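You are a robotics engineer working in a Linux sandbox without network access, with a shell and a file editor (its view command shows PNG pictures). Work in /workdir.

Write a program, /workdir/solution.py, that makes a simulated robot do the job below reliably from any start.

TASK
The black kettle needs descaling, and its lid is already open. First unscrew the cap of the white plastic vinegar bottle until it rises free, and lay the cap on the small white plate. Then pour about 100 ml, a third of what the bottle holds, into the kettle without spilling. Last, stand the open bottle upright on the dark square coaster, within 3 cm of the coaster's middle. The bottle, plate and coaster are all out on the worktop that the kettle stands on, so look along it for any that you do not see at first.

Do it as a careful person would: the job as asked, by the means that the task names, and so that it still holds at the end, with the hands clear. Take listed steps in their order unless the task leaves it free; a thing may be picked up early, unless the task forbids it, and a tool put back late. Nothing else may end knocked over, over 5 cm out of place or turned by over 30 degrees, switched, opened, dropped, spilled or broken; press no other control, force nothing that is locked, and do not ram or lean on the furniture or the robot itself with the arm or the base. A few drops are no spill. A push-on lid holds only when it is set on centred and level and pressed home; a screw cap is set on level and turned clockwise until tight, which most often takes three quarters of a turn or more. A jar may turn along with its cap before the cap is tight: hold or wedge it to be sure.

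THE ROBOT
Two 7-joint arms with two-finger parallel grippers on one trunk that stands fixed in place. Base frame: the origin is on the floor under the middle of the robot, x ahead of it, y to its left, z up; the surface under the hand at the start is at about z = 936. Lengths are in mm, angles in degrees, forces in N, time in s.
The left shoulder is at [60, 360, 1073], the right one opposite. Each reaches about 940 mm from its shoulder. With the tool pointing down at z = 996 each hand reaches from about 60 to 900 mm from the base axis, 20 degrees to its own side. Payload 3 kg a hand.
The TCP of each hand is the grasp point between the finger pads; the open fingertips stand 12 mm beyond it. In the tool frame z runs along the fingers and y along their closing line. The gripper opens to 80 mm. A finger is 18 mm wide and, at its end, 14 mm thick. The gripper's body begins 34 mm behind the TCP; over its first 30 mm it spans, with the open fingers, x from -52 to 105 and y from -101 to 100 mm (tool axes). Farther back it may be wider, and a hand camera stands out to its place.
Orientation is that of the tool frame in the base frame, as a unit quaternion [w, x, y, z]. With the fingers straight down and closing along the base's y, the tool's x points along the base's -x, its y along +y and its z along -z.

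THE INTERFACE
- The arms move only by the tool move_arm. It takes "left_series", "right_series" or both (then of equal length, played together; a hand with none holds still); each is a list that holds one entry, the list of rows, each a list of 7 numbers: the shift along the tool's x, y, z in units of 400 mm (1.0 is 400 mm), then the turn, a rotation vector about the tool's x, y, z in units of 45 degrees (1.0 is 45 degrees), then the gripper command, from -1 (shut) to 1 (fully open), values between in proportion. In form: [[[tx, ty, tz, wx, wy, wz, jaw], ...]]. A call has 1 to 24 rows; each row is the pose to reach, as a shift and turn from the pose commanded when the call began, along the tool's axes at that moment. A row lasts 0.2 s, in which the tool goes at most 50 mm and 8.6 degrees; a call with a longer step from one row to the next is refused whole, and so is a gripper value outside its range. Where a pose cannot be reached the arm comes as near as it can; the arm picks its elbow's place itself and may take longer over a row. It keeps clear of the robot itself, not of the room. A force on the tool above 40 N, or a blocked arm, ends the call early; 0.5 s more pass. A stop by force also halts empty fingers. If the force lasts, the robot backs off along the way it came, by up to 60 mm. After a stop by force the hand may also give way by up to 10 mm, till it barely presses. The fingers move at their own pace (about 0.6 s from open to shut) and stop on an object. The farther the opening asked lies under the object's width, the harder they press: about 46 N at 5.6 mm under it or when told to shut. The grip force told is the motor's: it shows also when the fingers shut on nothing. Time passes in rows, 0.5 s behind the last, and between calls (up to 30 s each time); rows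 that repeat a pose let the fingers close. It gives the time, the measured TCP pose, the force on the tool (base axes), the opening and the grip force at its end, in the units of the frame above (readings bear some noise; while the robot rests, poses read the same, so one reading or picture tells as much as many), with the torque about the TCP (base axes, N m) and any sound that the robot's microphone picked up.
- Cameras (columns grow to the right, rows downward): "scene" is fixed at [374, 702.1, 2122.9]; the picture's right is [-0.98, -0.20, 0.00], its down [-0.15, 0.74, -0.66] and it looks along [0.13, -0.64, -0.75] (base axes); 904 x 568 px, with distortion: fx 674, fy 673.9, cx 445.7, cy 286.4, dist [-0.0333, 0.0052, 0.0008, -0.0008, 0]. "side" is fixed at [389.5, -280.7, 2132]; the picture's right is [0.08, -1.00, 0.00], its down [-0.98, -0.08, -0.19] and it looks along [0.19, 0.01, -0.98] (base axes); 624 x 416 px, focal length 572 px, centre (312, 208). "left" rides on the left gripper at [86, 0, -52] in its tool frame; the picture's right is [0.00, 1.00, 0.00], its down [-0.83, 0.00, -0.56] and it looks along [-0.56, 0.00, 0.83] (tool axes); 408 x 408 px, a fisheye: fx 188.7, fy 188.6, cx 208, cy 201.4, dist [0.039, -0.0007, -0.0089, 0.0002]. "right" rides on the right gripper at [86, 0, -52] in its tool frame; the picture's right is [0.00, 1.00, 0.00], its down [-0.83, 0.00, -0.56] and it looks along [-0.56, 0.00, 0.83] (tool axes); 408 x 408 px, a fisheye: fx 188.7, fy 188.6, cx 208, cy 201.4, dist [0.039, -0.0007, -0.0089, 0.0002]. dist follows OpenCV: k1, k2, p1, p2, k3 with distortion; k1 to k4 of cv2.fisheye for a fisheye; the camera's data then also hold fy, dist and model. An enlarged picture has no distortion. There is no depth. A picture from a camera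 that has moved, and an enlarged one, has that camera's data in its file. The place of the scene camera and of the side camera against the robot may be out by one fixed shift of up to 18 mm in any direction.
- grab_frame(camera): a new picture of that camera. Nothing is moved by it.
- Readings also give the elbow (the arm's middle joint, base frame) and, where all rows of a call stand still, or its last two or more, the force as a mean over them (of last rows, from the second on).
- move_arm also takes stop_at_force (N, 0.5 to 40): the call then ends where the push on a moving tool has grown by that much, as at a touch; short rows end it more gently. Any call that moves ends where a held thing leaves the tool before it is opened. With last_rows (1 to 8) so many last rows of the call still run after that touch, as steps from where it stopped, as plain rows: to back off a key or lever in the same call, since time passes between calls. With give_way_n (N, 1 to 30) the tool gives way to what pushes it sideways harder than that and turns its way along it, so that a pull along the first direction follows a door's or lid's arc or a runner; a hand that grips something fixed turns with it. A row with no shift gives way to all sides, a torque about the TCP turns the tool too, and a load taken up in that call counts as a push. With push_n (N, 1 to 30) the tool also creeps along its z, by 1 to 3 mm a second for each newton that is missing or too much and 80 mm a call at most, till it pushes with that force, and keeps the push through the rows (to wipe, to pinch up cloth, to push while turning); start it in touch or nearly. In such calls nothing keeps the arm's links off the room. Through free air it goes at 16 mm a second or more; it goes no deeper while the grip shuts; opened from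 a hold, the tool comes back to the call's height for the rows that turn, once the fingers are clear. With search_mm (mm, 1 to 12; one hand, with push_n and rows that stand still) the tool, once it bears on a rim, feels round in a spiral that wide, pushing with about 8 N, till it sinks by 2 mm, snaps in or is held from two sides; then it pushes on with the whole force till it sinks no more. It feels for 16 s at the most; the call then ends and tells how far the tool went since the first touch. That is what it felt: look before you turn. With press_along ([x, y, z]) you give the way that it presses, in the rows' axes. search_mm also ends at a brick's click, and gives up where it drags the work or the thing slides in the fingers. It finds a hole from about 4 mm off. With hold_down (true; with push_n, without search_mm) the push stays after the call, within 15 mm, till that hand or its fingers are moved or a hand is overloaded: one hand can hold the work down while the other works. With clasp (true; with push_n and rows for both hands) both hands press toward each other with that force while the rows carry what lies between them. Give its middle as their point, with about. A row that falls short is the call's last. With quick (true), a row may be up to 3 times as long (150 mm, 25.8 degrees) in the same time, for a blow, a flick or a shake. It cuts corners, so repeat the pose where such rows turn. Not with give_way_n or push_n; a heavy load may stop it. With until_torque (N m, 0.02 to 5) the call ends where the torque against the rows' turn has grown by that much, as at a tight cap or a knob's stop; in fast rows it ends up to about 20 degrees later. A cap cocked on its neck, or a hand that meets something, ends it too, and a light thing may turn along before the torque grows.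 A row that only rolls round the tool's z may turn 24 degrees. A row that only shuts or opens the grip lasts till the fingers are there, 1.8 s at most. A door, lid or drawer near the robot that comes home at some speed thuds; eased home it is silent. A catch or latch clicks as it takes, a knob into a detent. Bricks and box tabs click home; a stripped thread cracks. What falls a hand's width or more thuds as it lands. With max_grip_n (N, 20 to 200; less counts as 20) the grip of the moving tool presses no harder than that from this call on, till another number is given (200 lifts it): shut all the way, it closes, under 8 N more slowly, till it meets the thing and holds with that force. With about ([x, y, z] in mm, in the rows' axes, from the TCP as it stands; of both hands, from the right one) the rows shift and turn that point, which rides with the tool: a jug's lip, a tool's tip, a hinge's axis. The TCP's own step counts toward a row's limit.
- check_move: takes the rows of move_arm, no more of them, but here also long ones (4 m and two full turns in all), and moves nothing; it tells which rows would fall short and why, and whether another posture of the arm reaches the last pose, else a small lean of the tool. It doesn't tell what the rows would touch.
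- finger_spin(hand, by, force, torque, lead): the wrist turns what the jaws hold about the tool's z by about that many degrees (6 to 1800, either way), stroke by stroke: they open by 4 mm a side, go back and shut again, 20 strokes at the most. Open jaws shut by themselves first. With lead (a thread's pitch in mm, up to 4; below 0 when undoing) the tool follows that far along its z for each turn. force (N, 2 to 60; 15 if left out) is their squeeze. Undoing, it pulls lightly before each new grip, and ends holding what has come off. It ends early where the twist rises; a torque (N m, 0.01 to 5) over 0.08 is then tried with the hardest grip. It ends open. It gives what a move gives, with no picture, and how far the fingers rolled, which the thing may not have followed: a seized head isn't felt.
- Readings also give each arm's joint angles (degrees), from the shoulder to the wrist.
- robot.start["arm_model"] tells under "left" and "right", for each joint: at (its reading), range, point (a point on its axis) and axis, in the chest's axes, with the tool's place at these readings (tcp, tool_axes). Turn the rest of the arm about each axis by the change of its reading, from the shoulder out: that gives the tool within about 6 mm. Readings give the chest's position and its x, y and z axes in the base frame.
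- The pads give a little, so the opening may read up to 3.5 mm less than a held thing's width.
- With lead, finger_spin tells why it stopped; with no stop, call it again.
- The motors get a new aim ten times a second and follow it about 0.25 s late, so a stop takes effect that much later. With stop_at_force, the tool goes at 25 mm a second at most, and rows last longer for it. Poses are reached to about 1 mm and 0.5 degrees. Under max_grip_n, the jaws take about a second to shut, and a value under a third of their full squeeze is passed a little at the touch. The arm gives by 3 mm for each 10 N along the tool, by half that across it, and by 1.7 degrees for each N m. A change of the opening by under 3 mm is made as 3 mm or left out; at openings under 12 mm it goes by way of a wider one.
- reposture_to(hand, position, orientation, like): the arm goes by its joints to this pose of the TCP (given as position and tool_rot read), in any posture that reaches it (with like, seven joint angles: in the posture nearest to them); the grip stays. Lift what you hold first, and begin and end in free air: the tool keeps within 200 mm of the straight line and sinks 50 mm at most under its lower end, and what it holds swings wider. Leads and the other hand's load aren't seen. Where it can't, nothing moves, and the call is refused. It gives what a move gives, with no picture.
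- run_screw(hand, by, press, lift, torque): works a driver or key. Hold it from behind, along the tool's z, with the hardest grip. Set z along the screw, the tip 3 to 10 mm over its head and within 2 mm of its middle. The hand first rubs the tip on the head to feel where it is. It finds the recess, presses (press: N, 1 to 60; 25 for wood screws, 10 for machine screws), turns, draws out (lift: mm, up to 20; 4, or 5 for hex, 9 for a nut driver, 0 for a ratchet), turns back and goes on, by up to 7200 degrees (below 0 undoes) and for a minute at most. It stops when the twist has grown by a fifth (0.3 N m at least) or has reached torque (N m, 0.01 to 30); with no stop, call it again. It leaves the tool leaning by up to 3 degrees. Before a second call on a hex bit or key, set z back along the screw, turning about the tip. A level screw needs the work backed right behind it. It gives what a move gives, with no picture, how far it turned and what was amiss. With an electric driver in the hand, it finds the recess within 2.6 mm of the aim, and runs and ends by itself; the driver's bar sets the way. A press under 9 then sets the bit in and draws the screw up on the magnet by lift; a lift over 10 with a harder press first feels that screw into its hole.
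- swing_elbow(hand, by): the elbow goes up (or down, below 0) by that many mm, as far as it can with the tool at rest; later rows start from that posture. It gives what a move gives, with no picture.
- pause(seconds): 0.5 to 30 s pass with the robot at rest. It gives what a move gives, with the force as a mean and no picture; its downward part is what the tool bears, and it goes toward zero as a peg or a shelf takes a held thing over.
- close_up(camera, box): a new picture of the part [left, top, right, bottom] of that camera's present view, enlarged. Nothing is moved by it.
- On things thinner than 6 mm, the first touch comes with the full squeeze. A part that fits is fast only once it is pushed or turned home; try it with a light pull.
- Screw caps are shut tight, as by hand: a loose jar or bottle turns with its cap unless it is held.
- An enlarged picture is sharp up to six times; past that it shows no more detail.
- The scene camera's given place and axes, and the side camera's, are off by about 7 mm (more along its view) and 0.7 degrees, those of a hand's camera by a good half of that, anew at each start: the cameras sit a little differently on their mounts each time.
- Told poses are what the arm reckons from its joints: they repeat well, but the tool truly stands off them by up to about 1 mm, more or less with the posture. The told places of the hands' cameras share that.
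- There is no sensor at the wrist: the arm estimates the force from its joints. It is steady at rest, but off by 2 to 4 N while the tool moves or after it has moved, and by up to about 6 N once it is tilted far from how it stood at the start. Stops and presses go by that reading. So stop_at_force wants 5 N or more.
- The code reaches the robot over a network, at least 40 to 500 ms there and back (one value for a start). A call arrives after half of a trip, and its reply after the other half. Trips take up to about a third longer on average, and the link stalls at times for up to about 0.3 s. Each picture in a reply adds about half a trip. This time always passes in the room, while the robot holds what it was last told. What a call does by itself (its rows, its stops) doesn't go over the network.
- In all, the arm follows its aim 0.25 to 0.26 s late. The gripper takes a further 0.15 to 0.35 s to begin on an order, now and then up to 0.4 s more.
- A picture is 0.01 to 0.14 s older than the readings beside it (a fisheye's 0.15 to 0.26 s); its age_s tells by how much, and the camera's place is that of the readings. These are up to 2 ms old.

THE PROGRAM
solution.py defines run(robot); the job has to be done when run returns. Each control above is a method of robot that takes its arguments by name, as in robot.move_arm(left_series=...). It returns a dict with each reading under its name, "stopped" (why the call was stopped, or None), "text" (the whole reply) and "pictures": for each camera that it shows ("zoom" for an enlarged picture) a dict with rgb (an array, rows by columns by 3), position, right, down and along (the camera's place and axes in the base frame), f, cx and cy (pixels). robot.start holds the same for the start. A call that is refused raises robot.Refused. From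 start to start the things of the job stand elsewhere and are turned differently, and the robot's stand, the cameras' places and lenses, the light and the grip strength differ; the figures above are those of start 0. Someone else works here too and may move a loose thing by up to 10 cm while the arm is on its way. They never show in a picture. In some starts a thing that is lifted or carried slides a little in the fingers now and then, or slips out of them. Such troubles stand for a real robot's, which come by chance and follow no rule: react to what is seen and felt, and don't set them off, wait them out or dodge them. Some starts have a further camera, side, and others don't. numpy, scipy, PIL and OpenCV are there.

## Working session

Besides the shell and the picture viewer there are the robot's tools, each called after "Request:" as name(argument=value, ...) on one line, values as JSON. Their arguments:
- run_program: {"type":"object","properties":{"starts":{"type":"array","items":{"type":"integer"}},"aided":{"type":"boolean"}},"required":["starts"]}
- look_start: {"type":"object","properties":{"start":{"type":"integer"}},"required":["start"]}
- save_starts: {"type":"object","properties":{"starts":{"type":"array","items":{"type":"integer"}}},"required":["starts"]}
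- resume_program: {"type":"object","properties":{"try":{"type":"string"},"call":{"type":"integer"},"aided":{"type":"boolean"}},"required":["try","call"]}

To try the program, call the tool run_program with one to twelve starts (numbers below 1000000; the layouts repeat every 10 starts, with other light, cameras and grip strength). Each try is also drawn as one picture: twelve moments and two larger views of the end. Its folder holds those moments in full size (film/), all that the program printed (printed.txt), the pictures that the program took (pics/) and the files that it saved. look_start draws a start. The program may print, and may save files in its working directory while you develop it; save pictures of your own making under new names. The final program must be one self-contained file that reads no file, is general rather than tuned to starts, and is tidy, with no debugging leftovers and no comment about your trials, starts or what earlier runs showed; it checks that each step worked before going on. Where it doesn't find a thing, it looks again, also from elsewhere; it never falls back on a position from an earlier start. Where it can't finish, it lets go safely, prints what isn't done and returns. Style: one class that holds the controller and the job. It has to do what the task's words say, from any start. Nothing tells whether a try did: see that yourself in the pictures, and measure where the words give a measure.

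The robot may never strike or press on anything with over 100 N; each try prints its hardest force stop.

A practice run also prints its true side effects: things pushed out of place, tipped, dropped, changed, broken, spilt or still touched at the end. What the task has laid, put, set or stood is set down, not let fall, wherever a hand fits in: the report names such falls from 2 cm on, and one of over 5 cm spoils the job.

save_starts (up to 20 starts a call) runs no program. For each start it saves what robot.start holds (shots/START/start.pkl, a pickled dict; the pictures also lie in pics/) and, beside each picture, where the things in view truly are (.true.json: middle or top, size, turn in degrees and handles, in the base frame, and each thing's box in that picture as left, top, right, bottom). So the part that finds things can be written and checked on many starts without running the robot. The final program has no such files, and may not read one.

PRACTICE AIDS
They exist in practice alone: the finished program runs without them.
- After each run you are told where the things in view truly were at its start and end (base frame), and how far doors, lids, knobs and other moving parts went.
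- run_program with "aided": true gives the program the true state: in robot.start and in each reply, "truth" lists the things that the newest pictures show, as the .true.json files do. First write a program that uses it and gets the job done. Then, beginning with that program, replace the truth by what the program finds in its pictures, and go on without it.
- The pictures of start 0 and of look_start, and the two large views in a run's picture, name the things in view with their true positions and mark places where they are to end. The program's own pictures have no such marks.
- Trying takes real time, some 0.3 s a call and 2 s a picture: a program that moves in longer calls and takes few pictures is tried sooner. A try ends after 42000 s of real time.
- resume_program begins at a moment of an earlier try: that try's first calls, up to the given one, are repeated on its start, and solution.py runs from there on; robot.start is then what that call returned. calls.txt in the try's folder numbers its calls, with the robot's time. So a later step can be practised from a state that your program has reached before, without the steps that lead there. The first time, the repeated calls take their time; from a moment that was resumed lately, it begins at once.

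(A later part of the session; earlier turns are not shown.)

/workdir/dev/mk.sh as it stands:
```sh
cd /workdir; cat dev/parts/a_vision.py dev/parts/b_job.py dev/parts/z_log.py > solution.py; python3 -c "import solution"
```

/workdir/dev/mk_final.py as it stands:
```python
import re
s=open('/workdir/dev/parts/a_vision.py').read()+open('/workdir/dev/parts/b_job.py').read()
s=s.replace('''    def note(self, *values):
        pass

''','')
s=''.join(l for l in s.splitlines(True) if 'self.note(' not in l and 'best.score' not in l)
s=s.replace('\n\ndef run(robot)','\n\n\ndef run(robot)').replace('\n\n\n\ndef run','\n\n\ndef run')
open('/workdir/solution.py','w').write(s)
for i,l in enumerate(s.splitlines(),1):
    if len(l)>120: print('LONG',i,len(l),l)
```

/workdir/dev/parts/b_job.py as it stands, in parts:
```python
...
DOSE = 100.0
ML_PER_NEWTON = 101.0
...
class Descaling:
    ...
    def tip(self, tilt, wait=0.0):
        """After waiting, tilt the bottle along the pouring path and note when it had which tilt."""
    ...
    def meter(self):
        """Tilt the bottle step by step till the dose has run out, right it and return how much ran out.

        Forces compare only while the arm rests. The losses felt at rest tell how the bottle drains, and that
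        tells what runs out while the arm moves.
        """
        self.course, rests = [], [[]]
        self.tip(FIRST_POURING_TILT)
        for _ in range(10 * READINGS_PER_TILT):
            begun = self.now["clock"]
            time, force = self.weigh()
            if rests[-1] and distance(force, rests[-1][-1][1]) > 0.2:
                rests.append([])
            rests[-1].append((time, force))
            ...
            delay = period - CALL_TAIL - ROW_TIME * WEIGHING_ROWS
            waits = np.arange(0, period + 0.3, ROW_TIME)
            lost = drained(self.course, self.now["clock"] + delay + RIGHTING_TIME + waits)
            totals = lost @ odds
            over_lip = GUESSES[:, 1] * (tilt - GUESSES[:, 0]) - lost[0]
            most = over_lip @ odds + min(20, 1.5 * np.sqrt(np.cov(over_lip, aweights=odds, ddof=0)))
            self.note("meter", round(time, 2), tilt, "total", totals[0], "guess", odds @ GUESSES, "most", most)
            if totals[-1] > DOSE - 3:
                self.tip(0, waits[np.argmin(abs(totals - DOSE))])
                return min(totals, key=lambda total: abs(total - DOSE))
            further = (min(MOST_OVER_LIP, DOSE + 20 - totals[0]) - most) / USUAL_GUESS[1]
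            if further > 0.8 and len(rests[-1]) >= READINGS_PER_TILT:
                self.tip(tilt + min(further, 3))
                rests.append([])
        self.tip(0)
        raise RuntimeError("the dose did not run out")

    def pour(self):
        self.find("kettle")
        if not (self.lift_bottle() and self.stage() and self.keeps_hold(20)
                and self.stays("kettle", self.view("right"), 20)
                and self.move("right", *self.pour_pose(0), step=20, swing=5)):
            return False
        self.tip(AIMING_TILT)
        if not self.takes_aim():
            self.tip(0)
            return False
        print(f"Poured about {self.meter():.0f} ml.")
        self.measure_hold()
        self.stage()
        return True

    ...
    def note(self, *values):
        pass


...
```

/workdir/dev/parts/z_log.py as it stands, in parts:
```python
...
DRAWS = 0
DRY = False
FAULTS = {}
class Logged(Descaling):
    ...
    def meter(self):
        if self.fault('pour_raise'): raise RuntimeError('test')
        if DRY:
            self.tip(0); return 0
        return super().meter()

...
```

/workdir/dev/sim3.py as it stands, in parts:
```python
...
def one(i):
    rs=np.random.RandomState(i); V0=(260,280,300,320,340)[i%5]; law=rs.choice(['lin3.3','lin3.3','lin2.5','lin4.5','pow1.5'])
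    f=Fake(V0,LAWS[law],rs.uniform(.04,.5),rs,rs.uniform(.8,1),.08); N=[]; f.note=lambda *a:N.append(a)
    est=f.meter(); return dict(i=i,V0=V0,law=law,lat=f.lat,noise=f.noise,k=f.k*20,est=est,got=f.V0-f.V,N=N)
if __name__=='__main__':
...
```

```bash
cd /workdir; sed -n 40,56p runs/016_start59/calls.txt | cut -c1-200; sed -i 's/^DRY = False/DRY = True/' dev/parts/z_log.py; sh dev/mk.sh; grep -n "^DRY\|^DRAWS\|^FAULTS" solution.py
```

```text
40 98.6 s move_arm
41 99.0 s grab_frame
42 102.7 s move_arm
43 103.0 s grab_frame
44 104.2 s grab_frame
45 107.1 s move_arm
46 112.8 s move_arm
47 113.2 s grab_frame
48 114.3 s grab_frame
49 116.0 s move_arm
50 118.5 s move_arm
51 119.6 s move_arm
52 120.7 s move_arm
53 122.2 s move_arm
54 123.3 s move_arm
55 124.3 s move_arm
56 125.5 s move_arm
927:DRAWS = 0
928:DRY = True
929:FAULTS = {}
```

Request:
run_program(starts=[60,61,62,63,64,65,66,67,68,69], aided=true)

```text
start 60: the program ran to its end; ended at 129 s after 64 calls; force stops 0; side effects: none; picture: runs/017_start60/film.png
truly, at the start (base frame, mm): white vinegar bottle middle [597.0, -189.0, 1030.0], turned -43.0 degrees; used plate middle [537.0, 141.0, 944.0], turned -120.0 degrees; electric kettle middle [837.0, -520.0, 1050.0], turned -105.0 degrees; slate coaster middle [656.0, -63.0, 939.0], turned -77.0 degrees; lid middle [597.0, -189.0, 1119.0], turned -43.0 degrees
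truly, at the end (base frame, mm): white vinegar bottle middle [662.0, -68.0, 1036.0], turned -35.0 degrees; used plate middle [537.0, 141.0, 944.0], turned -120.0 degrees; electric kettle middle [837.0, -520.0, 1050.0], turned -105.0 degrees; slate coaster middle [656.0, -63.0, 939.0], turned -77.0 degrees; lid middle [536.0, 141.0, 952.0], turned -153.0 degrees; kettle switch middle [737.0, -519.0, 974.0], turned to 0.0 degrees (shut 0.0, open 14.0); kettle lid middle [832.0, -542.0, 1208.0], turned to 82.0 degrees (shut 0.0, open 82.0)
truly, parts that move: tumble dryer programme dial turns from 0 (shut) to 300 (open) degrees: -0 at the start, -0 to -0 on the way, -0 at the end; kettle switch turns from 0 (shut) to 14 (open) degrees: 0 at the start, 0 to 0 on the way, 0 at the end; washing machine programme dial turns from 0 (shut) to 315 (open) degrees: -0 at the start, -0 to -0 on the way, -0 at the end; kettle lid turns from 0 (shut) to 82 (open) degrees: 82 at the start, 82 to 82 on the way, 82 at the end
Poured about 0 ml.
Done.

start 61: the program ran to its end; ended at 158 s after 64 calls; force stops 0; side effects: none; picture: runs/017_start61/film.png
truly, at the start (base frame, mm): white vinegar bottle middle [804.0, -113.0, 1030.0], turned -36.0 degrees; used plate middle [586.0, 207.0, 944.0], turned 180.0 degrees; electric kettle middle [887.0, -471.0, 1050.0], turned -105.0 degrees; slate coaster middle [711.0, 32.0, 939.0], turned -127.0 degrees; kettle lid middle [882.0, -492.0, 1208.0], turned to 82.0 degrees (shut 0.0, open 82.0)
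truly, at the end (base frame, mm): white vinegar bottle middle [718.0, 28.0, 1036.0], turned -28.0 degrees; used plate middle [586.0, 207.0, 944.0], turned 180.0 degrees; electric kettle middle [887.0, -471.0, 1050.0], turned -105.0 degrees; slate coaster middle [711.0, 32.0, 939.0], turned -127.0 degrees; lid middle [585.0, 199.0, 952.0], turned -157.0 degrees
truly, parts that move: kettle lid turns from 0 (shut) to 82 (open) degrees: 82 at the start, 82 to 82 on the way, 82 at the end; kettle switch turns from 0 (shut) to 14 (open) degrees: 0 at the start, 0 to 0 on the way, 0 at the end; tumble dryer programme dial turns from 0 (shut) to 300 (open) degrees: -0 at the start, -0 to -0 on the way, -0 at the end; washing machine start button slides from 0 (shut) to 2 (open) mm: -0 at the start, -0 to -0 on the way, -0 at the end; washing machine programme dial turns from 0 (shut) to 315 (open) degrees: -0 at the start, -0 to -0 on the way, -0 at the end; washing machine soap drawer slides from 0 (shut) to 190 (open) mm: 0 at the start, 0 to 0 on the way, 0 at the end
Poured about 0 ml.
Done.

start 62: the program ran to its end; ended at 120 s after 59 calls; force stops 0; side effects: none; picture: runs/017_start62/film.png
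truly, at the start (base frame, mm): white vinegar bottle middle [468.0, -205.0, 1030.0], turned -3.0 degrees; used plate middle [432.0, 157.0, 944.0], turned -180.0 degrees; electric kettle middle [837.0, -520.0, 1050.0], turned -105.0 degrees; slate coaster middle [523.0, -11.0, 939.0], turned -138.0 degrees; lid middle [468.0, -205.0, 1119.0], turned -3.0 degrees
truly, at the end (base frame, mm): white vinegar bottle middle [526.0, -15.0, 1036.0], turned 23.0 degrees; used plate middle [432.0, 157.0, 944.0], turned -180.0 degrees; electric kettle middle [837.0, -520.0, 1050.0], turned -105.0 degrees; slate coaster middle [523.0, -11.0, 939.0], turned -138.0 degrees; lid middle [430.0, 158.0, 952.0], turned -105.0 degrees; dryer water tank middle [504.0, -88.0, 774.0], turned -90.0 degrees
truly, parts that move: tumble dryer programme dial turns from 0 (shut) to 300 (open) degrees: -0 at the start, -0 to -0 on the way, -0 at the end; washing machine start button slides from 0 (shut) to 2 (open) mm: -0 at the start, -0 to -0 on the way, -0 at the end; washing machine power button slides from 0 (shut) to 2 (open) mm: -0 at the start, -0 to -0 on the way, -0 at the end; tumble dryer power button slides from 0 (shut) to 2 (open) mm: -0 at the start, -0 to -0 on the way, -0 at the end; kettle switch turns from 0 (shut) to 14 (open) degrees: 0 at the start, 0 to 0 on the way, 0 at the end; washing machine programme dial turns from 0 (shut) to 315 (open) degrees: -0 at the start, -0 to -0 on the way, -0 at the end; washing machine soap drawer slides from 0 (shut) to 190 (open) mm: 0 at the start, 0 to 0 on the way, 0 at the end; kettle lid turns from 0 (shut) to 82 (open) degrees: 82 at the start, 82 to 82 on the way, 82 at the end
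Poured about 0 ml.
Done.

start 63: the program ran to its end; ended at 122 s after 64 calls; force stops 0; side effects: none; picture: runs/017_start63/film.png
truly, at the start (base frame, mm): white vinegar bottle middle [479.0, -286.0, 1030.0], turned 24.0 degrees; used plate middle [422.0, 109.0, 944.0], turned -72.0 degrees; electric kettle middle [787.0, -571.0, 1050.0], turned -105.0 degrees; slate coaster middle [520.0, -119.0, 939.0], turned 45.0 degrees; lid middle [479.0, -286.0, 1119.0], turned 24.0 degrees
truly, at the end (base frame, mm): white vinegar bottle middle [529.0, -122.0, 1036.0], turned 46.0 degrees; used plate middle [422.0, 109.0, 944.0], turned -72.0 degrees; electric kettle middle [787.0, -571.0, 1050.0], turned -105.0 degrees; slate coaster middle [520.0, -119.0, 939.0], turned 45.0 degrees; lid middle [427.0, 110.0, 952.0], turned -67.0 degrees; dryer water tank middle [454.0, -138.0, 774.0], turned -90.0 degrees
truly, parts that move: tumble dryer programme dial turns from 0 (shut) to 300 (open) degrees: -0 at the start, -0 to -0 on the way, -0 at the end; washing machine start button slides from 0 (shut) to 2 (open) mm: -0 at the start, -0 to -0 on the way, -0 at the end; washing machine power button slides from 0 (shut) to 2 (open) mm: -0 at the start, -0 to -0 on the way, -0 at the end; kettle switch turns from 0 (shut) to 14 (open) degrees: 0 at the start, 0 to 0 on the way, 0 at the end; washing machine programme dial turns from 0 (shut) to 315 (open) degrees: -0 at the start, -0 to -0 on the way, -0 at the end; washing machine soap drawer slides from 0 (shut) to 190 (open) mm: 0 at the start, 0 to 0 on the way, 0 at the end; kettle lid turns from 0 (shut) to 82 (open) degrees: 82 at the start, 82 to 82 on the way, 82 at the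 end
Poured about 0 ml.
Done.

start 64: the program ran to its end; ended at 118 s after 59 calls; force stops 0; side effects: none; picture: runs/017_start64/film.png
truly, at the start (base frame, mm): white vinegar bottle middle [598.0, -104.0, 1030.0], turned 147.0 degrees; used plate middle [522.0, 200.0, 944.0], turned -14.0 degrees; electric kettle middle [887.0, -471.0, 1050.0], turned -105.0 degrees; slate coaster middle [702.0, 19.0, 939.0], turned 14.0 degrees; lid middle [598.0, -104.0, 1119.0], turned 147.0 degrees
truly, at the end (base frame, mm): white vinegar bottle middle [713.0, 19.0, 1036.0], turned 158.0 degrees; used plate middle [522.0, 199.0, 944.0], turned -14.0 degrees; electric kettle middle [887.0, -471.0, 1050.0], turned -105.0 degrees; slate coaster middle [702.0, 19.0, 939.0], turned 14.0 degrees; lid middle [523.0, 200.0, 952.0], turned 29.0 degrees; kettle switch middle [787.0, -469.0, 974.0], turned to 0.0 degrees (shut 0.0, open 14.0)
truly, parts that move: tumble dryer programme dial turns from 0 (shut) to 300 (open) degrees: -0 at the start, -0 to -0 on the way, -0 at the end; washing machine start button slides from 0 (shut) to 2 (open) mm: -0 at the start, -0 to -0 on the way, -0 at the end; tumble dryer power button slides from 0 (shut) to 2 (open) mm: -0 at the start, -0 to -0 on the way, -0 at the end; kettle switch turns from 0 (shut) to 14 (open) degrees: 0 at the start, 0 to 0 on the way, 0 at the end; washing machine programme dial turns from 0 (shut) to 315 (open) degrees: -0 at the start, -0 to -0 on the way, -0 at the end; washing machine soap drawer slides from 0 (shut) to 190 (open) mm: 0 at the start, 0 to 0 on the way, 0 at the end; kettle lid turns from 0 (shut) to 82 (open) degrees: 82 at the start, 82 to 82 on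 the way, 82 at the end
Poured about 0 ml.
Done.

start 65: the program ran to its end; ended at 135 s after 64 calls; force stops 0; side effects: none; picture: runs/017_start65/film.png
truly, at the start (base frame, mm): white vinegar bottle middle [807.0, -103.0, 1030.0], turned 166.0 degrees; used plate middle [613.0, 160.0, 944.0], turned 11.0 degrees; electric kettle middle [887.0, -470.0, 1050.0], turned -105.0 degrees; slate coaster middle [826.0, 100.0, 939.0], turned -39.0 degrees
truly, at the end (base frame, mm): white vinegar bottle middle [826.0, 98.0, 1036.0], turned -152.0 degrees; used plate middle [613.0, 161.0, 944.0], turned 10.0 degrees; electric kettle middle [887.0, -470.0, 1050.0], turned -105.0 degrees; slate coaster middle [826.0, 100.0, 939.0], turned -39.0 degrees; lid middle [613.0, 159.0, 952.0], turned 43.0 degrees; kettle lid middle [882.0, -492.0, 1208.0], turned to 82.0 degrees (shut 0.0, open 82.0); kettle switch middle [787.0, -469.0, 974.0], turned to 0.0 degrees (shut 0.0, open 14.0)
truly, parts that move: kettle switch turns from 0 (shut) to 14 (open) degrees: 0 at the start, 0 to 0 on the way, 0 at the end; kettle lid turns from 0 (shut) to 82 (open) degrees: 82 at the start, 82 to 82 on the way, 82 at the end; tumble dryer programme dial turns from 0 (shut) to 300 (open) degrees: -0 at the start, -0 to -0 on the way, -0 at the end; washing machine start button slides from 0 (shut) to 2 (open) mm: -0 at the start, -0 to -0 on the way, -0 at the end; washing machine programme dial turns from 0 (shut) to 315 (open) degrees: -0 at the start, -0 to -0 on the way, -0 at the end
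Poured about 0 ml.
Done.

start 66: the program ran to its end; ended at 136 s after 64 calls; force stops 0; side effects: none; picture: runs/017_start66/film.png
truly, at the start (base frame, mm): white vinegar bottle middle [591.0, -279.0, 1030.0], turned -79.0 degrees; used plate middle [489.0, 74.0, 944.0], turned 71.0 degrees; electric kettle middle [787.0, -571.0, 1050.0], turned -105.0 degrees; slate coaster middle [540.0, -130.0, 939.0], turned 83.0 degrees; lid middle [591.0, -279.0, 1119.0], turned -79.0 degrees
truly, at the end (base frame, mm): white vinegar bottle middle [540.0, -133.0, 1036.0], turned -62.0 degrees; used plate middle [489.0, 74.0, 944.0], turned 71.0 degrees; electric kettle middle [787.0, -571.0, 1050.0], turned -105.0 degrees; slate coaster middle [540.0, -130.0, 939.0], turned 83.0 degrees; lid middle [489.0, 74.0, 952.0], turned 3.0 degrees; dryer water tank middle [454.0, -138.0, 774.0], turned -90.0 degrees
truly, parts that move: kettle switch turns from 0 (shut) to 14 (open) degrees: 0 at the start, 0 to 0 on the way, 0 at the end; tumble dryer programme dial turns from 0 (shut) to 300 (open) degrees: -0 at the start, -0 to -0 on the way, -0 at the end; washing machine start button slides from 0 (shut) to 2 (open) mm: -0 at the start, -0 to -0 on the way, -0 at the end; kettle lid turns from 0 (shut) to 82 (open) degrees: 82 at the start, 82 to 82 on the way, 82 at the end; washing machine programme dial turns from 0 (shut) to 315 (open) degrees: -0 at the start, -0 to -0 on the way, -0 at the end
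Poured about 0 ml.
Done.

start 67: the program ran to its end; ended at 133 s after 64 calls; force stops 0; side effects: none; picture: runs/017_start67/film.png
truly, at the start (base frame, mm): white vinegar bottle middle [666.0, -124.0, 1030.0], turned -60.0 degrees; used plate middle [426.0, 154.0, 944.0], turned -83.0 degrees; electric kettle middle [787.0, -470.0, 1050.0], turned -105.0 degrees; slate coaster middle [615.0, 31.0, 939.0], turned -100.0 degrees; lid middle [666.0, -124.0, 1119.0], turned -60.0 degrees; kettle lid middle [782.0, -492.0, 1208.0], turned to 82.0 degrees (shut 0.0, open 82.0)
truly, at the end (base frame, mm): white vinegar bottle middle [621.0, 35.0, 1036.0], turned -31.0 degrees; used plate middle [426.0, 154.0, 944.0], turned -83.0 degrees; electric kettle middle [787.0, -470.0, 1050.0], turned -105.0 degrees; slate coaster middle [615.0, 31.0, 939.0], turned -100.0 degrees; lid middle [426.0, 155.0, 952.0], turned 179.0 degrees; kettle switch middle [687.0, -469.0, 974.0], turned to 0.0 degrees (shut 0.0, open 14.0); kettle lid middle [782.0, -492.0, 1208.0], turned to 82.0 degrees (shut 0.0, open 82.0)
truly, parts that move: kettle lid turns from 0 (shut) to 82 (open) degrees: 82 at the start, 82 to 82 on the way, 82 at the end; kettle switch turns from 0 (shut) to 14 (open) degrees: 0 at the start, 0 to 0 on the way, 0 at the end; tumble dryer programme dial turns from 0 (shut) to 300 (open) degrees: -0 at the start, -0 to -0 on the way, -0 at the end; washing machine programme dial turns from 0 (shut) to 315 (open) degrees: -0 at the start, -0 to -0 on the way, -0 at the end
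Poured about 0 ml.
Done.

start 68: the program ran to its end; ended at 150 s after 80 calls; force stops 0; side effects: none; picture: runs/017_start68/film.png
truly, at the start (base frame, mm): white vinegar bottle middle [637.0, -186.0, 1030.0], turned -51.0 degrees; used plate middle [494.0, 188.0, 944.0], turned -64.0 degrees; electric kettle middle [887.0, -471.0, 1050.0], turned -105.0 degrees; slate coaster middle [648.0, -30.0, 939.0], turned 53.0 degrees; lid middle [637.0, -186.0, 1119.0], turned -51.0 degrees
truly, at the end (base frame, mm): white vinegar bottle middle [653.0, -32.0, 1036.0], turned -40.0 degrees; used plate middle [494.0, 188.0, 944.0], turned -64.0 degrees; electric kettle middle [887.0, -471.0, 1050.0], turned -105.0 degrees; slate coaster middle [648.0, -30.0, 939.0], turned 53.0 degrees; lid middle [495.0, 187.0, 952.0], turned -172.0 degrees; kettle switch middle [787.0, -469.0, 974.0], turned to 0.0 degrees (shut 0.0, open 14.0)
truly, parts that move: tumble dryer programme dial turns from 0 (shut) to 300 (open) degrees: -0 at the start, -0 to -0 on the way, -0 at the end; kettle switch turns from 0 (shut) to 14 (open) degrees: 0 at the start, 0 to 0 on the way, 0 at the end; washing machine start button slides from 0 (shut) to 2 (open) mm: -0 at the start, -0 to -0 on the way, -0 at the end; kettle lid turns from 0 (shut) to 82 (open) degrees: 82 at the start, 82 to 82 on the way, 82 at the end; washing machine programme dial turns from 0 (shut) to 315 (open) degrees: -0 at the start, -0 to -0 on the way, -0 at the end; washing machine soap drawer slides from 0 (shut) to 190 (open) mm: 0 at the start, 0 to 0 on the way, 0 at the end
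Poured about 0 ml.
Done.

start 69: the program ran to its end; ended at 132 s after 64 calls; force stops 0; side effects: none; picture: runs/017_start69/film.png
truly, at the start (base frame, mm): white vinegar bottle middle [720.0, -210.0, 1030.0], turned -17.0 degrees; used plate middle [534.0, 85.0, 944.0], turned -66.0 degrees; electric kettle middle [837.0, -470.0, 1050.0], turned -105.0 degrees; slate coaster middle [735.0, 35.0, 939.0], turned -143.0 degrees
truly, at the end (base frame, mm): white vinegar bottle middle [740.0, 37.0, 1036.0], turned 24.0 degrees; used plate middle [534.0, 85.0, 944.0], turned -66.0 degrees; electric kettle middle [837.0, -470.0, 1050.0], turned -105.0 degrees; slate coaster middle [735.0, 35.0, 939.0], turned -143.0 degrees; lid middle [531.0, 84.0, 952.0], turned -130.0 degrees; kettle lid middle [832.0, -492.0, 1208.0], turned to 82.0 degrees (shut 0.0, open 82.0); kettle switch middle [737.0, -469.0, 974.0], turned to 0.0 degrees (shut 0.0, open 14.0); kettle base middle [845.0, -440.0, 947.0], turned -105.0 degrees
truly, parts that move: kettle lid turns from 0 (shut) to 82 (open) degrees: 82 at the start, 82 to 82 on the way, 82 at the end; kettle switch turns from 0 (shut) to 14 (open) degrees: 0 at the start, 0 to 0 on the way, 0 at the end; tumble dryer programme dial turns from 0 (shut) to 300 (open) degrees: -0 at the start, -0 to -0 on the way, -0 at the end; washing machine start button slides from 0 (shut) to 2 (open) mm: -0 at the start, -0 to -0 on the way, -0 at the end; washing machine power button slides from 0 (shut) to 2 (open) mm: -0 at the start, -0 to -0 on the way, -0 at the end; washing machine programme dial turns from 0 (shut) to 315 (open) degrees: -0 at the start, -0 to -0 on the way, -0 at the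 end
Poured about 0 ml.
Done.
```

```bash
cd /workdir; grep -v "^   " runs/017_start68/log.txt | cut -c1-170 | sed -n 8,60p; grep "hold" runs/017_start68/log.txt | grep "^   " | tr '\n' ' '
python3 - <<'EOF'
p='/workdir/dev/parts/b_job.py'; s=open(p).read()
for a,b in [
('''                return min(totals, key=lambda total: abs(total - DOSE))
''','''                weighed = sum(rest[-1][1][2] - rest[0][1][2] for rest in rests) * ML_PER_NEWTON
                return totals[best], weighed
'''),
('''                self.tip(0, waits[np.argmin(abs(totals - DOSE))])
''','''                best = np.argmin(abs(totals - DOSE))
                self.tip(0, waits[best])
'''),
('''        """Tilt the bottle step by step till the dose has run out, right it and return how much ran out.

        Forces compare only while the arm rests. The losses felt at rest tell how the bottle drains, and that
        tells what runs out while the arm moves.
''','''        """Tilt the bottle step by step till the dose has run out, and right it.

        Forces compare only while the arm rests. The losses weighed at rest tell how the bottle drains, and that
        tells what runs out while the arm moves. Returns how much ran out and how much of that was weighed.
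'''),
('''        print(f"Poured about {self.meter():.0f} ml.")
''','''        poured, weighed = self.meter()
        print(f"Poured about {poured:.0f} ml, {weighed:.0f} ml of it weighed at rest.")
''')]:
    assert s.count(a)==1,a
    s=s.replace(a,b)
open(p,'w').write(s)
EOF
sed -i 's/self.tip(0); return 0$/self.tip(0); return 0, 0/' dev/parts/z_log.py; sed -i 's/est=f.meter();/est,weighed=f.meter();/; s/return dict(i=i,/return dict(i=i,w=weighed,/' dev/sim3.py
sed -i "s/^    for law in LAWS: print.*/    print('weighed',np.mean([r['w'] for r in R]),np.std([r['w'] for r in R]))/" dev/sim3.py
python3 dev/mk_final.py; python3 -c "import solution"; cd dev; OMP_NUM_THREADS=1 python3 sim3.py | sed 's/np.float64//g' | cut -c1-200 | head -6; grep -c "Logged\|truth" ../solution.py
```

```text
7 12.4 [27] glide<move<close_in<take_bottle<shift_bottle<unscrew r [ 564.3 -124.1 1007.3] F[-0.1  1.8  1.1] w80.0/0  
8 12.4 [28] view<close_in<take_bottle<shift_bottle<unscrew r [ 564.3 -124.1 1007.3] F[-0.1  1.8  1.1] w80.0/0  
9 14.0 [31] glide<move<close_in<take_bottle<shift_bottle<unscrew r [ 597.7 -153.1 1008.1] F[-1.8  2.3  0.2] w80.0/0  
10 14.0 [33] view<close_in<take_bottle<shift_bottle<unscrew r [ 597.7 -153.1 1008.1] F[-1.8  2.3  0.2] w80.0/0  
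11 15.8 [36] glide<move<close_in<take_bottle<shift_bottle<unscrew r [ 632.4 -183.  1008.1] F[-1.2  2.2 -0.4] w80.0/0  
12 17.8 [41] grip<take_bottle<shift_bottle<unscrew r [ 631.9 -182.6 1007.9] F[-2.2  2.7  1.5] w68.2/36  
13 20.2 [49] glide<move<carry<lift_bottle<shift_bottle<unscrew r [ 632.2 -182.  1042.5] F[-1.6  2.1 -3. ] w67.8/36 B [-10.5   0.6   5.5] t0/0  
14 20.2 [50] measure_hold<keeps_hold<keeps_hold<lift_bottle<shift_bottle<unscrew r [ 632.2 -182.  1042.5] F[-1.6  2.1 -3. ] w67.8/36 B [-10.5   0.6   5.5] t0/0  
15 22.6 [57] lower_to_touch<set_down<put_back<keeps_hold<keeps_hold<lift_bottle<shift_bottle<unscrew r [ 631.9 -182.1 1040.1] F[ 0.   2.5 -1. ] w67.8/37 B [-10.1   0.3   
16 24.1 [61] grip<release_bottle<put_back<keeps_hold<keeps_hold<lift_bottle<shift_bottle<unscrew r [ 632.  -182.1 1040.1] F[-0.3  2.6  0.2] w79.8/0  
17 26.3 [65] glide<move<release_bottle<put_back<keeps_hold<keeps_hold<lift_bottle<shift_bottle<unscrew r [ 567.6 -126.9 1043.3] F[-0.4  2.4  0.9] w79.8/0  
18 28.7 [70] glide<move<rise<rise<release_bottle<put_back<keeps_hold<keeps_hold<lift_bottle<shift_bottle<unscrew r [ 567.2 -126.2 1199.7] F[-1.5  2.1 -0.9] w79.8/0  
19 29.9 [72] glide<move<close_in<take_bottle<shift_bottle<unscrew r [ 563.3 -123.  1199.9] F[-0.9  2.1  1.3] w79.8/0  
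20 29.9 [75] view<close_in<take_bottle<shift_bottle<unscrew r [ 563.3 -123.  1199.9] F[-0.9  2.1  1.3] w79.8/0  
21 32.2 [80] glide<move<close_in<take_bottle<shift_bottle<unscrew r [ 563.6 -123.8 1098.3] F[-0.8  1.9  1.1] w79.8/0  
22 32.2 [81] view<close_in<take_bottle<shift_bottle<unscrew r [ 563.6 -123.8 1098.3] F[-0.8  1.9  1.1] w79.8/0  
23 34.2 [85] glide<move<close_in<take_bottle<shift_bottle<unscrew r [ 563.9 -124.2 1007.8] F[-1.1  2.9  0.3] w79.8/0  
24 34.2 [86] view<close_in<take_bottle<shift_bottle<unscrew r [ 563.9 -124.2 1007.8] F[-1.1  2.9  0.3] w79.8/0  
25 35.9 [89] glide<move<close_in<take_bottle<shift_bottle<unscrew r [ 597.4 -153.2 1008.1] F[-1.7  2.5  0.7] w79.8/0  
26 35.9 [91] view<close_in<take_bottle<shift_bottle<unscrew r [ 597.4 -153.2 1008.1] F[-1.7  2.5  0.7] w79.8/0  
27 37.7 [94] glide<move<close_in<take_bottle<shift_bottle<unscrew r [ 630.9 -181.  1008. ] F[-1.3  1.1  0.2] w79.8/0  
28 39.6 [99] grip<take_bottle<shift_bottle<unscrew r [ 630.9 -181.  1008.1] F[-1.1  2.3  0.2] w67.6/37  
29 41.4 [105] glide<move<carry<lift_bottle<shift_bottle<unscrew r [ 631.1 -181.1 1043.1] F[-1.1  1.7 -4.4] w67.6/36 B [21.9 -0.1  7.7] t0/0  
30 41.4 [107] measure_hold<keeps_hold<keeps_hold<lift_bottle<shift_bottle<unscrew r [ 631.1 -181.1 1043.1] F[-1.1  1.7 -4.4] w67.6/36 B [21.9 -0.1  7.7] t0/0  
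31 44.0 [115] glide<move<carry<set_down<shift_bottle<unscrew r [ 564.4 -138.6 1042.9] F[-1.8  2.8 -4.3] w67.6/37 B [22.1  0.3  7.1] t0/0  
32 44.0 [116] measure_hold<set_down<shift_bottle<unscrew r [ 564.4 -138.6 1042.9] F[-1.8  2.8 -4.3] w67.6/37 B [22.1  0.3  7.1] t0/0  
33 49.4 [131] lower_to_touch<set_down<shift_bottle<unscrew r [ 564.4 -139.1 1008.3] F[-2.8  3.4 -2.8] w67.6/37 B [21.7 -0.   6.8] t0/0 STOP stopped in row 19 (right hand)
34 49.4 [133] measure_hold<keeps_hold<keeps_hold<unscrew r [ 564.4 -139.1 1008.3] F[-2.8  3.4 -2.8] w67.6/37 B [21.7 -0.   6.8] t0/0  
35 54.0 [146] glide<move<unscrew l [ 572.9 -144.7 1200.4] F[0.5 0.4 1.5] w80.0/0 B [21.7 -0.2  7.1] t0/0  
36 54.0 [147] view<unscrew l [ 572.9 -144.7 1200.4] F[0.5 0.4 1.5] w80.0/0 B [21.7  0.6  7.7] t0/0  
37 55.4 [151] grip<unscrew l [ 572.9 -145.4 1199.1] F[-0.2  0.3  0.6] w56.0/0 B [21.7 -0.   6.8] t0/0  
38 57.6 [158] glide<move<unscrew l [ 570.5 -146.1 1123.9] F[0.  1.1 2.2] w56.0/0 B [21.7 -0.1  6.9] t0/0  
39 59.2 [164] grip<unscrew l [ 571.  -145.6 1124.1] F[-0.2  2.   1.4] w34.8/37 B [21.8 -0.2  6.8] t0/0  
40 81.5 [248] unscrew l [ 569.2 -144.8 1133. ] F[-0.2  0.7  0.8] w34.8/37 B [21.9 -0.3  6.9] t0/0 STOP it has come off its thread and is still held 
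41 83.3 [256] unscrew l [ 568.9 -145.1 1151. ] F[ 0.  -0.4  2. ] w34.8/37 B [21.9 -0.3  6.9] t0/0  
42 84.8 [262] glide<move<rise<rise<unscrew l [ 568.7 -144.6 1200.4] F[-0.3  0.1  1.9] w34.8/37 B [21.8 -0.3  6.9] t0/0 C [-0.7  0.   4.4] t1  
43 87.8 [275] glide<move<hover_left<hover_left<lay_cap l [ 493.2  186.5 1199.4] F[ 0.3 -0.2  0.9] w34.8/37 B [21.9 -0.3  6.9] t0/0 C [-0.8  0.5  4.4] t1  
44 87.8 [277] view<hover_left<hover_left<lay_cap l [ 493.2  186.5 1199.4] F[ 0.3 -0.2  0.9] w34.8/37 B [21.9 -0.3  6.9] t0/0 C [-0.8  0.5  4.4] t1  
45 89.8 [285] glide<move<hover_left<hover_left<lay_cap l [ 494.1  187.8 1065.9] F[-0.5  0.8  1.5] w34.8/36 B [21.8 -0.3  6.9] t0/0 C [-0.9  0.2  4.9] t0  
46 89.8 [287] view<hover_left<hover_left<lay_cap l [ 494.1  187.8 1065.9] F[-0.5  0.8  1.5] w34.8/36 B [21.8 -0.3  6.9] t0/0 C [-0.9  0.2  4.9] t0  
47 91.6 [293] glide<move<hover_left<hover_left<lay_cap l [494.7 188.  986.4] F[0.8 0.  1.8] w34.8/36 B [21.8 -0.4  6.9] t0/0 C [-0.3 -0.   5.4] t0  
48 93.0 [298] glide<move<lay_cap l [494.1 187.5 968.4] F[0.9 0.3 1.2] w34.8/37 B [21.9 -0.3  6.9] t0/0 C [-0.9 -0.5  4.4] t0  
49 95.4 [309] lower_to_touch<lay_cap l [493.8 187.5 956.7] F[-0.3  0.6  1.1] w34.8/37 B [21.9 -0.3  6.9] t0/0 C [-1.2  0.5  4.7] t0 STOP stopped in row 9 (left hand): the
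50 96.8 [313] grip<lay_cap l [493.8 187.5 956.7] F[0.  0.2 0.9] w55.7/0 B [21.9 -0.4  6.9] t0/0  
51 98.5 [319] glide<move<rise<rise<lay_cap l [ 494.2  188.5 1026.5] F[-0.1 -0.8  0.5] w55.7/0 B [21.9 -0.3  7. ] t0/0  
52 98.5 [321] view<lay_cap l [ 494.2  188.5 1026.5] F[-0.1 -0.8  0.5] w55.7/0 B [21.9 -0.3  7. ] t0/0  
53 100.2 [326] grip<lay_cap l [ 493.6  187.9 1025.9] F[-0.2  0.2  1. ] w79.6/0 B [21.9 -0.4  6.9] t0/0  
54 102.6 [333] glide<move<rise<rise<clear_left<park_left<lay_cap l [ 493.9  187.9 1200.9] F[ 0.2 -0.5  0. ] w79.6/0 B [21.9 -0.3  6.9] t0/0  
55 104.8 [340] glide<move<park_left<lay_cap l [ 380.1  250.4 1329.5] F[0.8 0.8 0.9] w79.6/0 B [22.  -0.1  6.9] t0/0  
56 106.6 [346] glide<move<carry<lift_bottle<pour<pour r [ 564.1 -139.1 1043.6] F[-1.8  2.8 -3.5] w67.5/35 B [21.4 -0.2  7.1] t0/0  
57 106.6 [347] measure_hold<keeps_hold<keeps_hold<lift_bottle<pour<pour r [ 564.1 -139.1 1043.6] F[-1.8  2.8 -3.5] w67.5/35 B [21.4 -0.2  7.1] t0/0  
58 110.5 [360] glide<move<carry<stage<stage<pour<pour r [ 600.8 -306.7 1109.4] F[-0.5  2.3 -2.4] w67.5/36 B [ 9.6 -0.1  8.4] t5/1  
59 110.5 [362] measure_hold<keeps_hold<keeps_hold<pour<pour r [ 600.8 -306.7 1109.4] F[-0.5  2.3 -2.4] w67.5/36 B [ 9.6 -0.1  8.4] t5/1  
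      hold [32.3  0.1 -1.3] 0.81       hold [ 0.3  0.4 -2.3] 0.84       hold [ 0.7  0.4 -2.1] 0.85       hold [ 0.6  0.4 -2. ] 0.87       hold [ 1.2  0.4 -1.5] 0.9       hold [11.   0.1 -6. ] 0.86       hold [11.4  0.1 -5.8] 0.91       hold [11.5  0.1 -5.7] 0.88       hold [11.6  0.1 -5.7] 0.73       hold [14.  -0.3 -1.9] 0.76 rms 6.408131784711131 mean 0.7377089676193438 est sd 2.520195040008653 >20: 0.005 >25: 0.0
lat [((0.101), (-0.4), (5.8)), ((0.212), (1.0), (6.0)), ((0.323), (1.1), (6.7)), ((0.434), (1.2), (6.8))]
noise [((0.007), (-0.0), (5.7)), ((0.012), (0.8), (5.5)), ((0.016), (0.3), (6.4)), ((0.02), (1.8), (7.5))]
k [((16.175), (-3.1), (6.4)), ((17.509), (-0.3), (5.2)), ((18.581), (1.0), (4.7)), ((20.02), (5.3), (6.0))]
V0 [((264.0), (0.5), (6.4)), ((288.0), (0.9), (6.3)), ((312.0), (1.1), (6.3)), ((336.0), (0.6), (6.4))]
weighed 43.594125000000005 10.659022151884997
0
```

```bash
cd /workdir; python3 dev/mk_final.py; python3 -c "import solution"; grep -c "Logged\|truth\|note(" solution.py; wc -l solution.py; md5sum solution.py; cp solution.py dev/final_v1.py
```

```text
0
910 solution.py
584812d468dd718c9f188e34a02bcba1  solution.py
```

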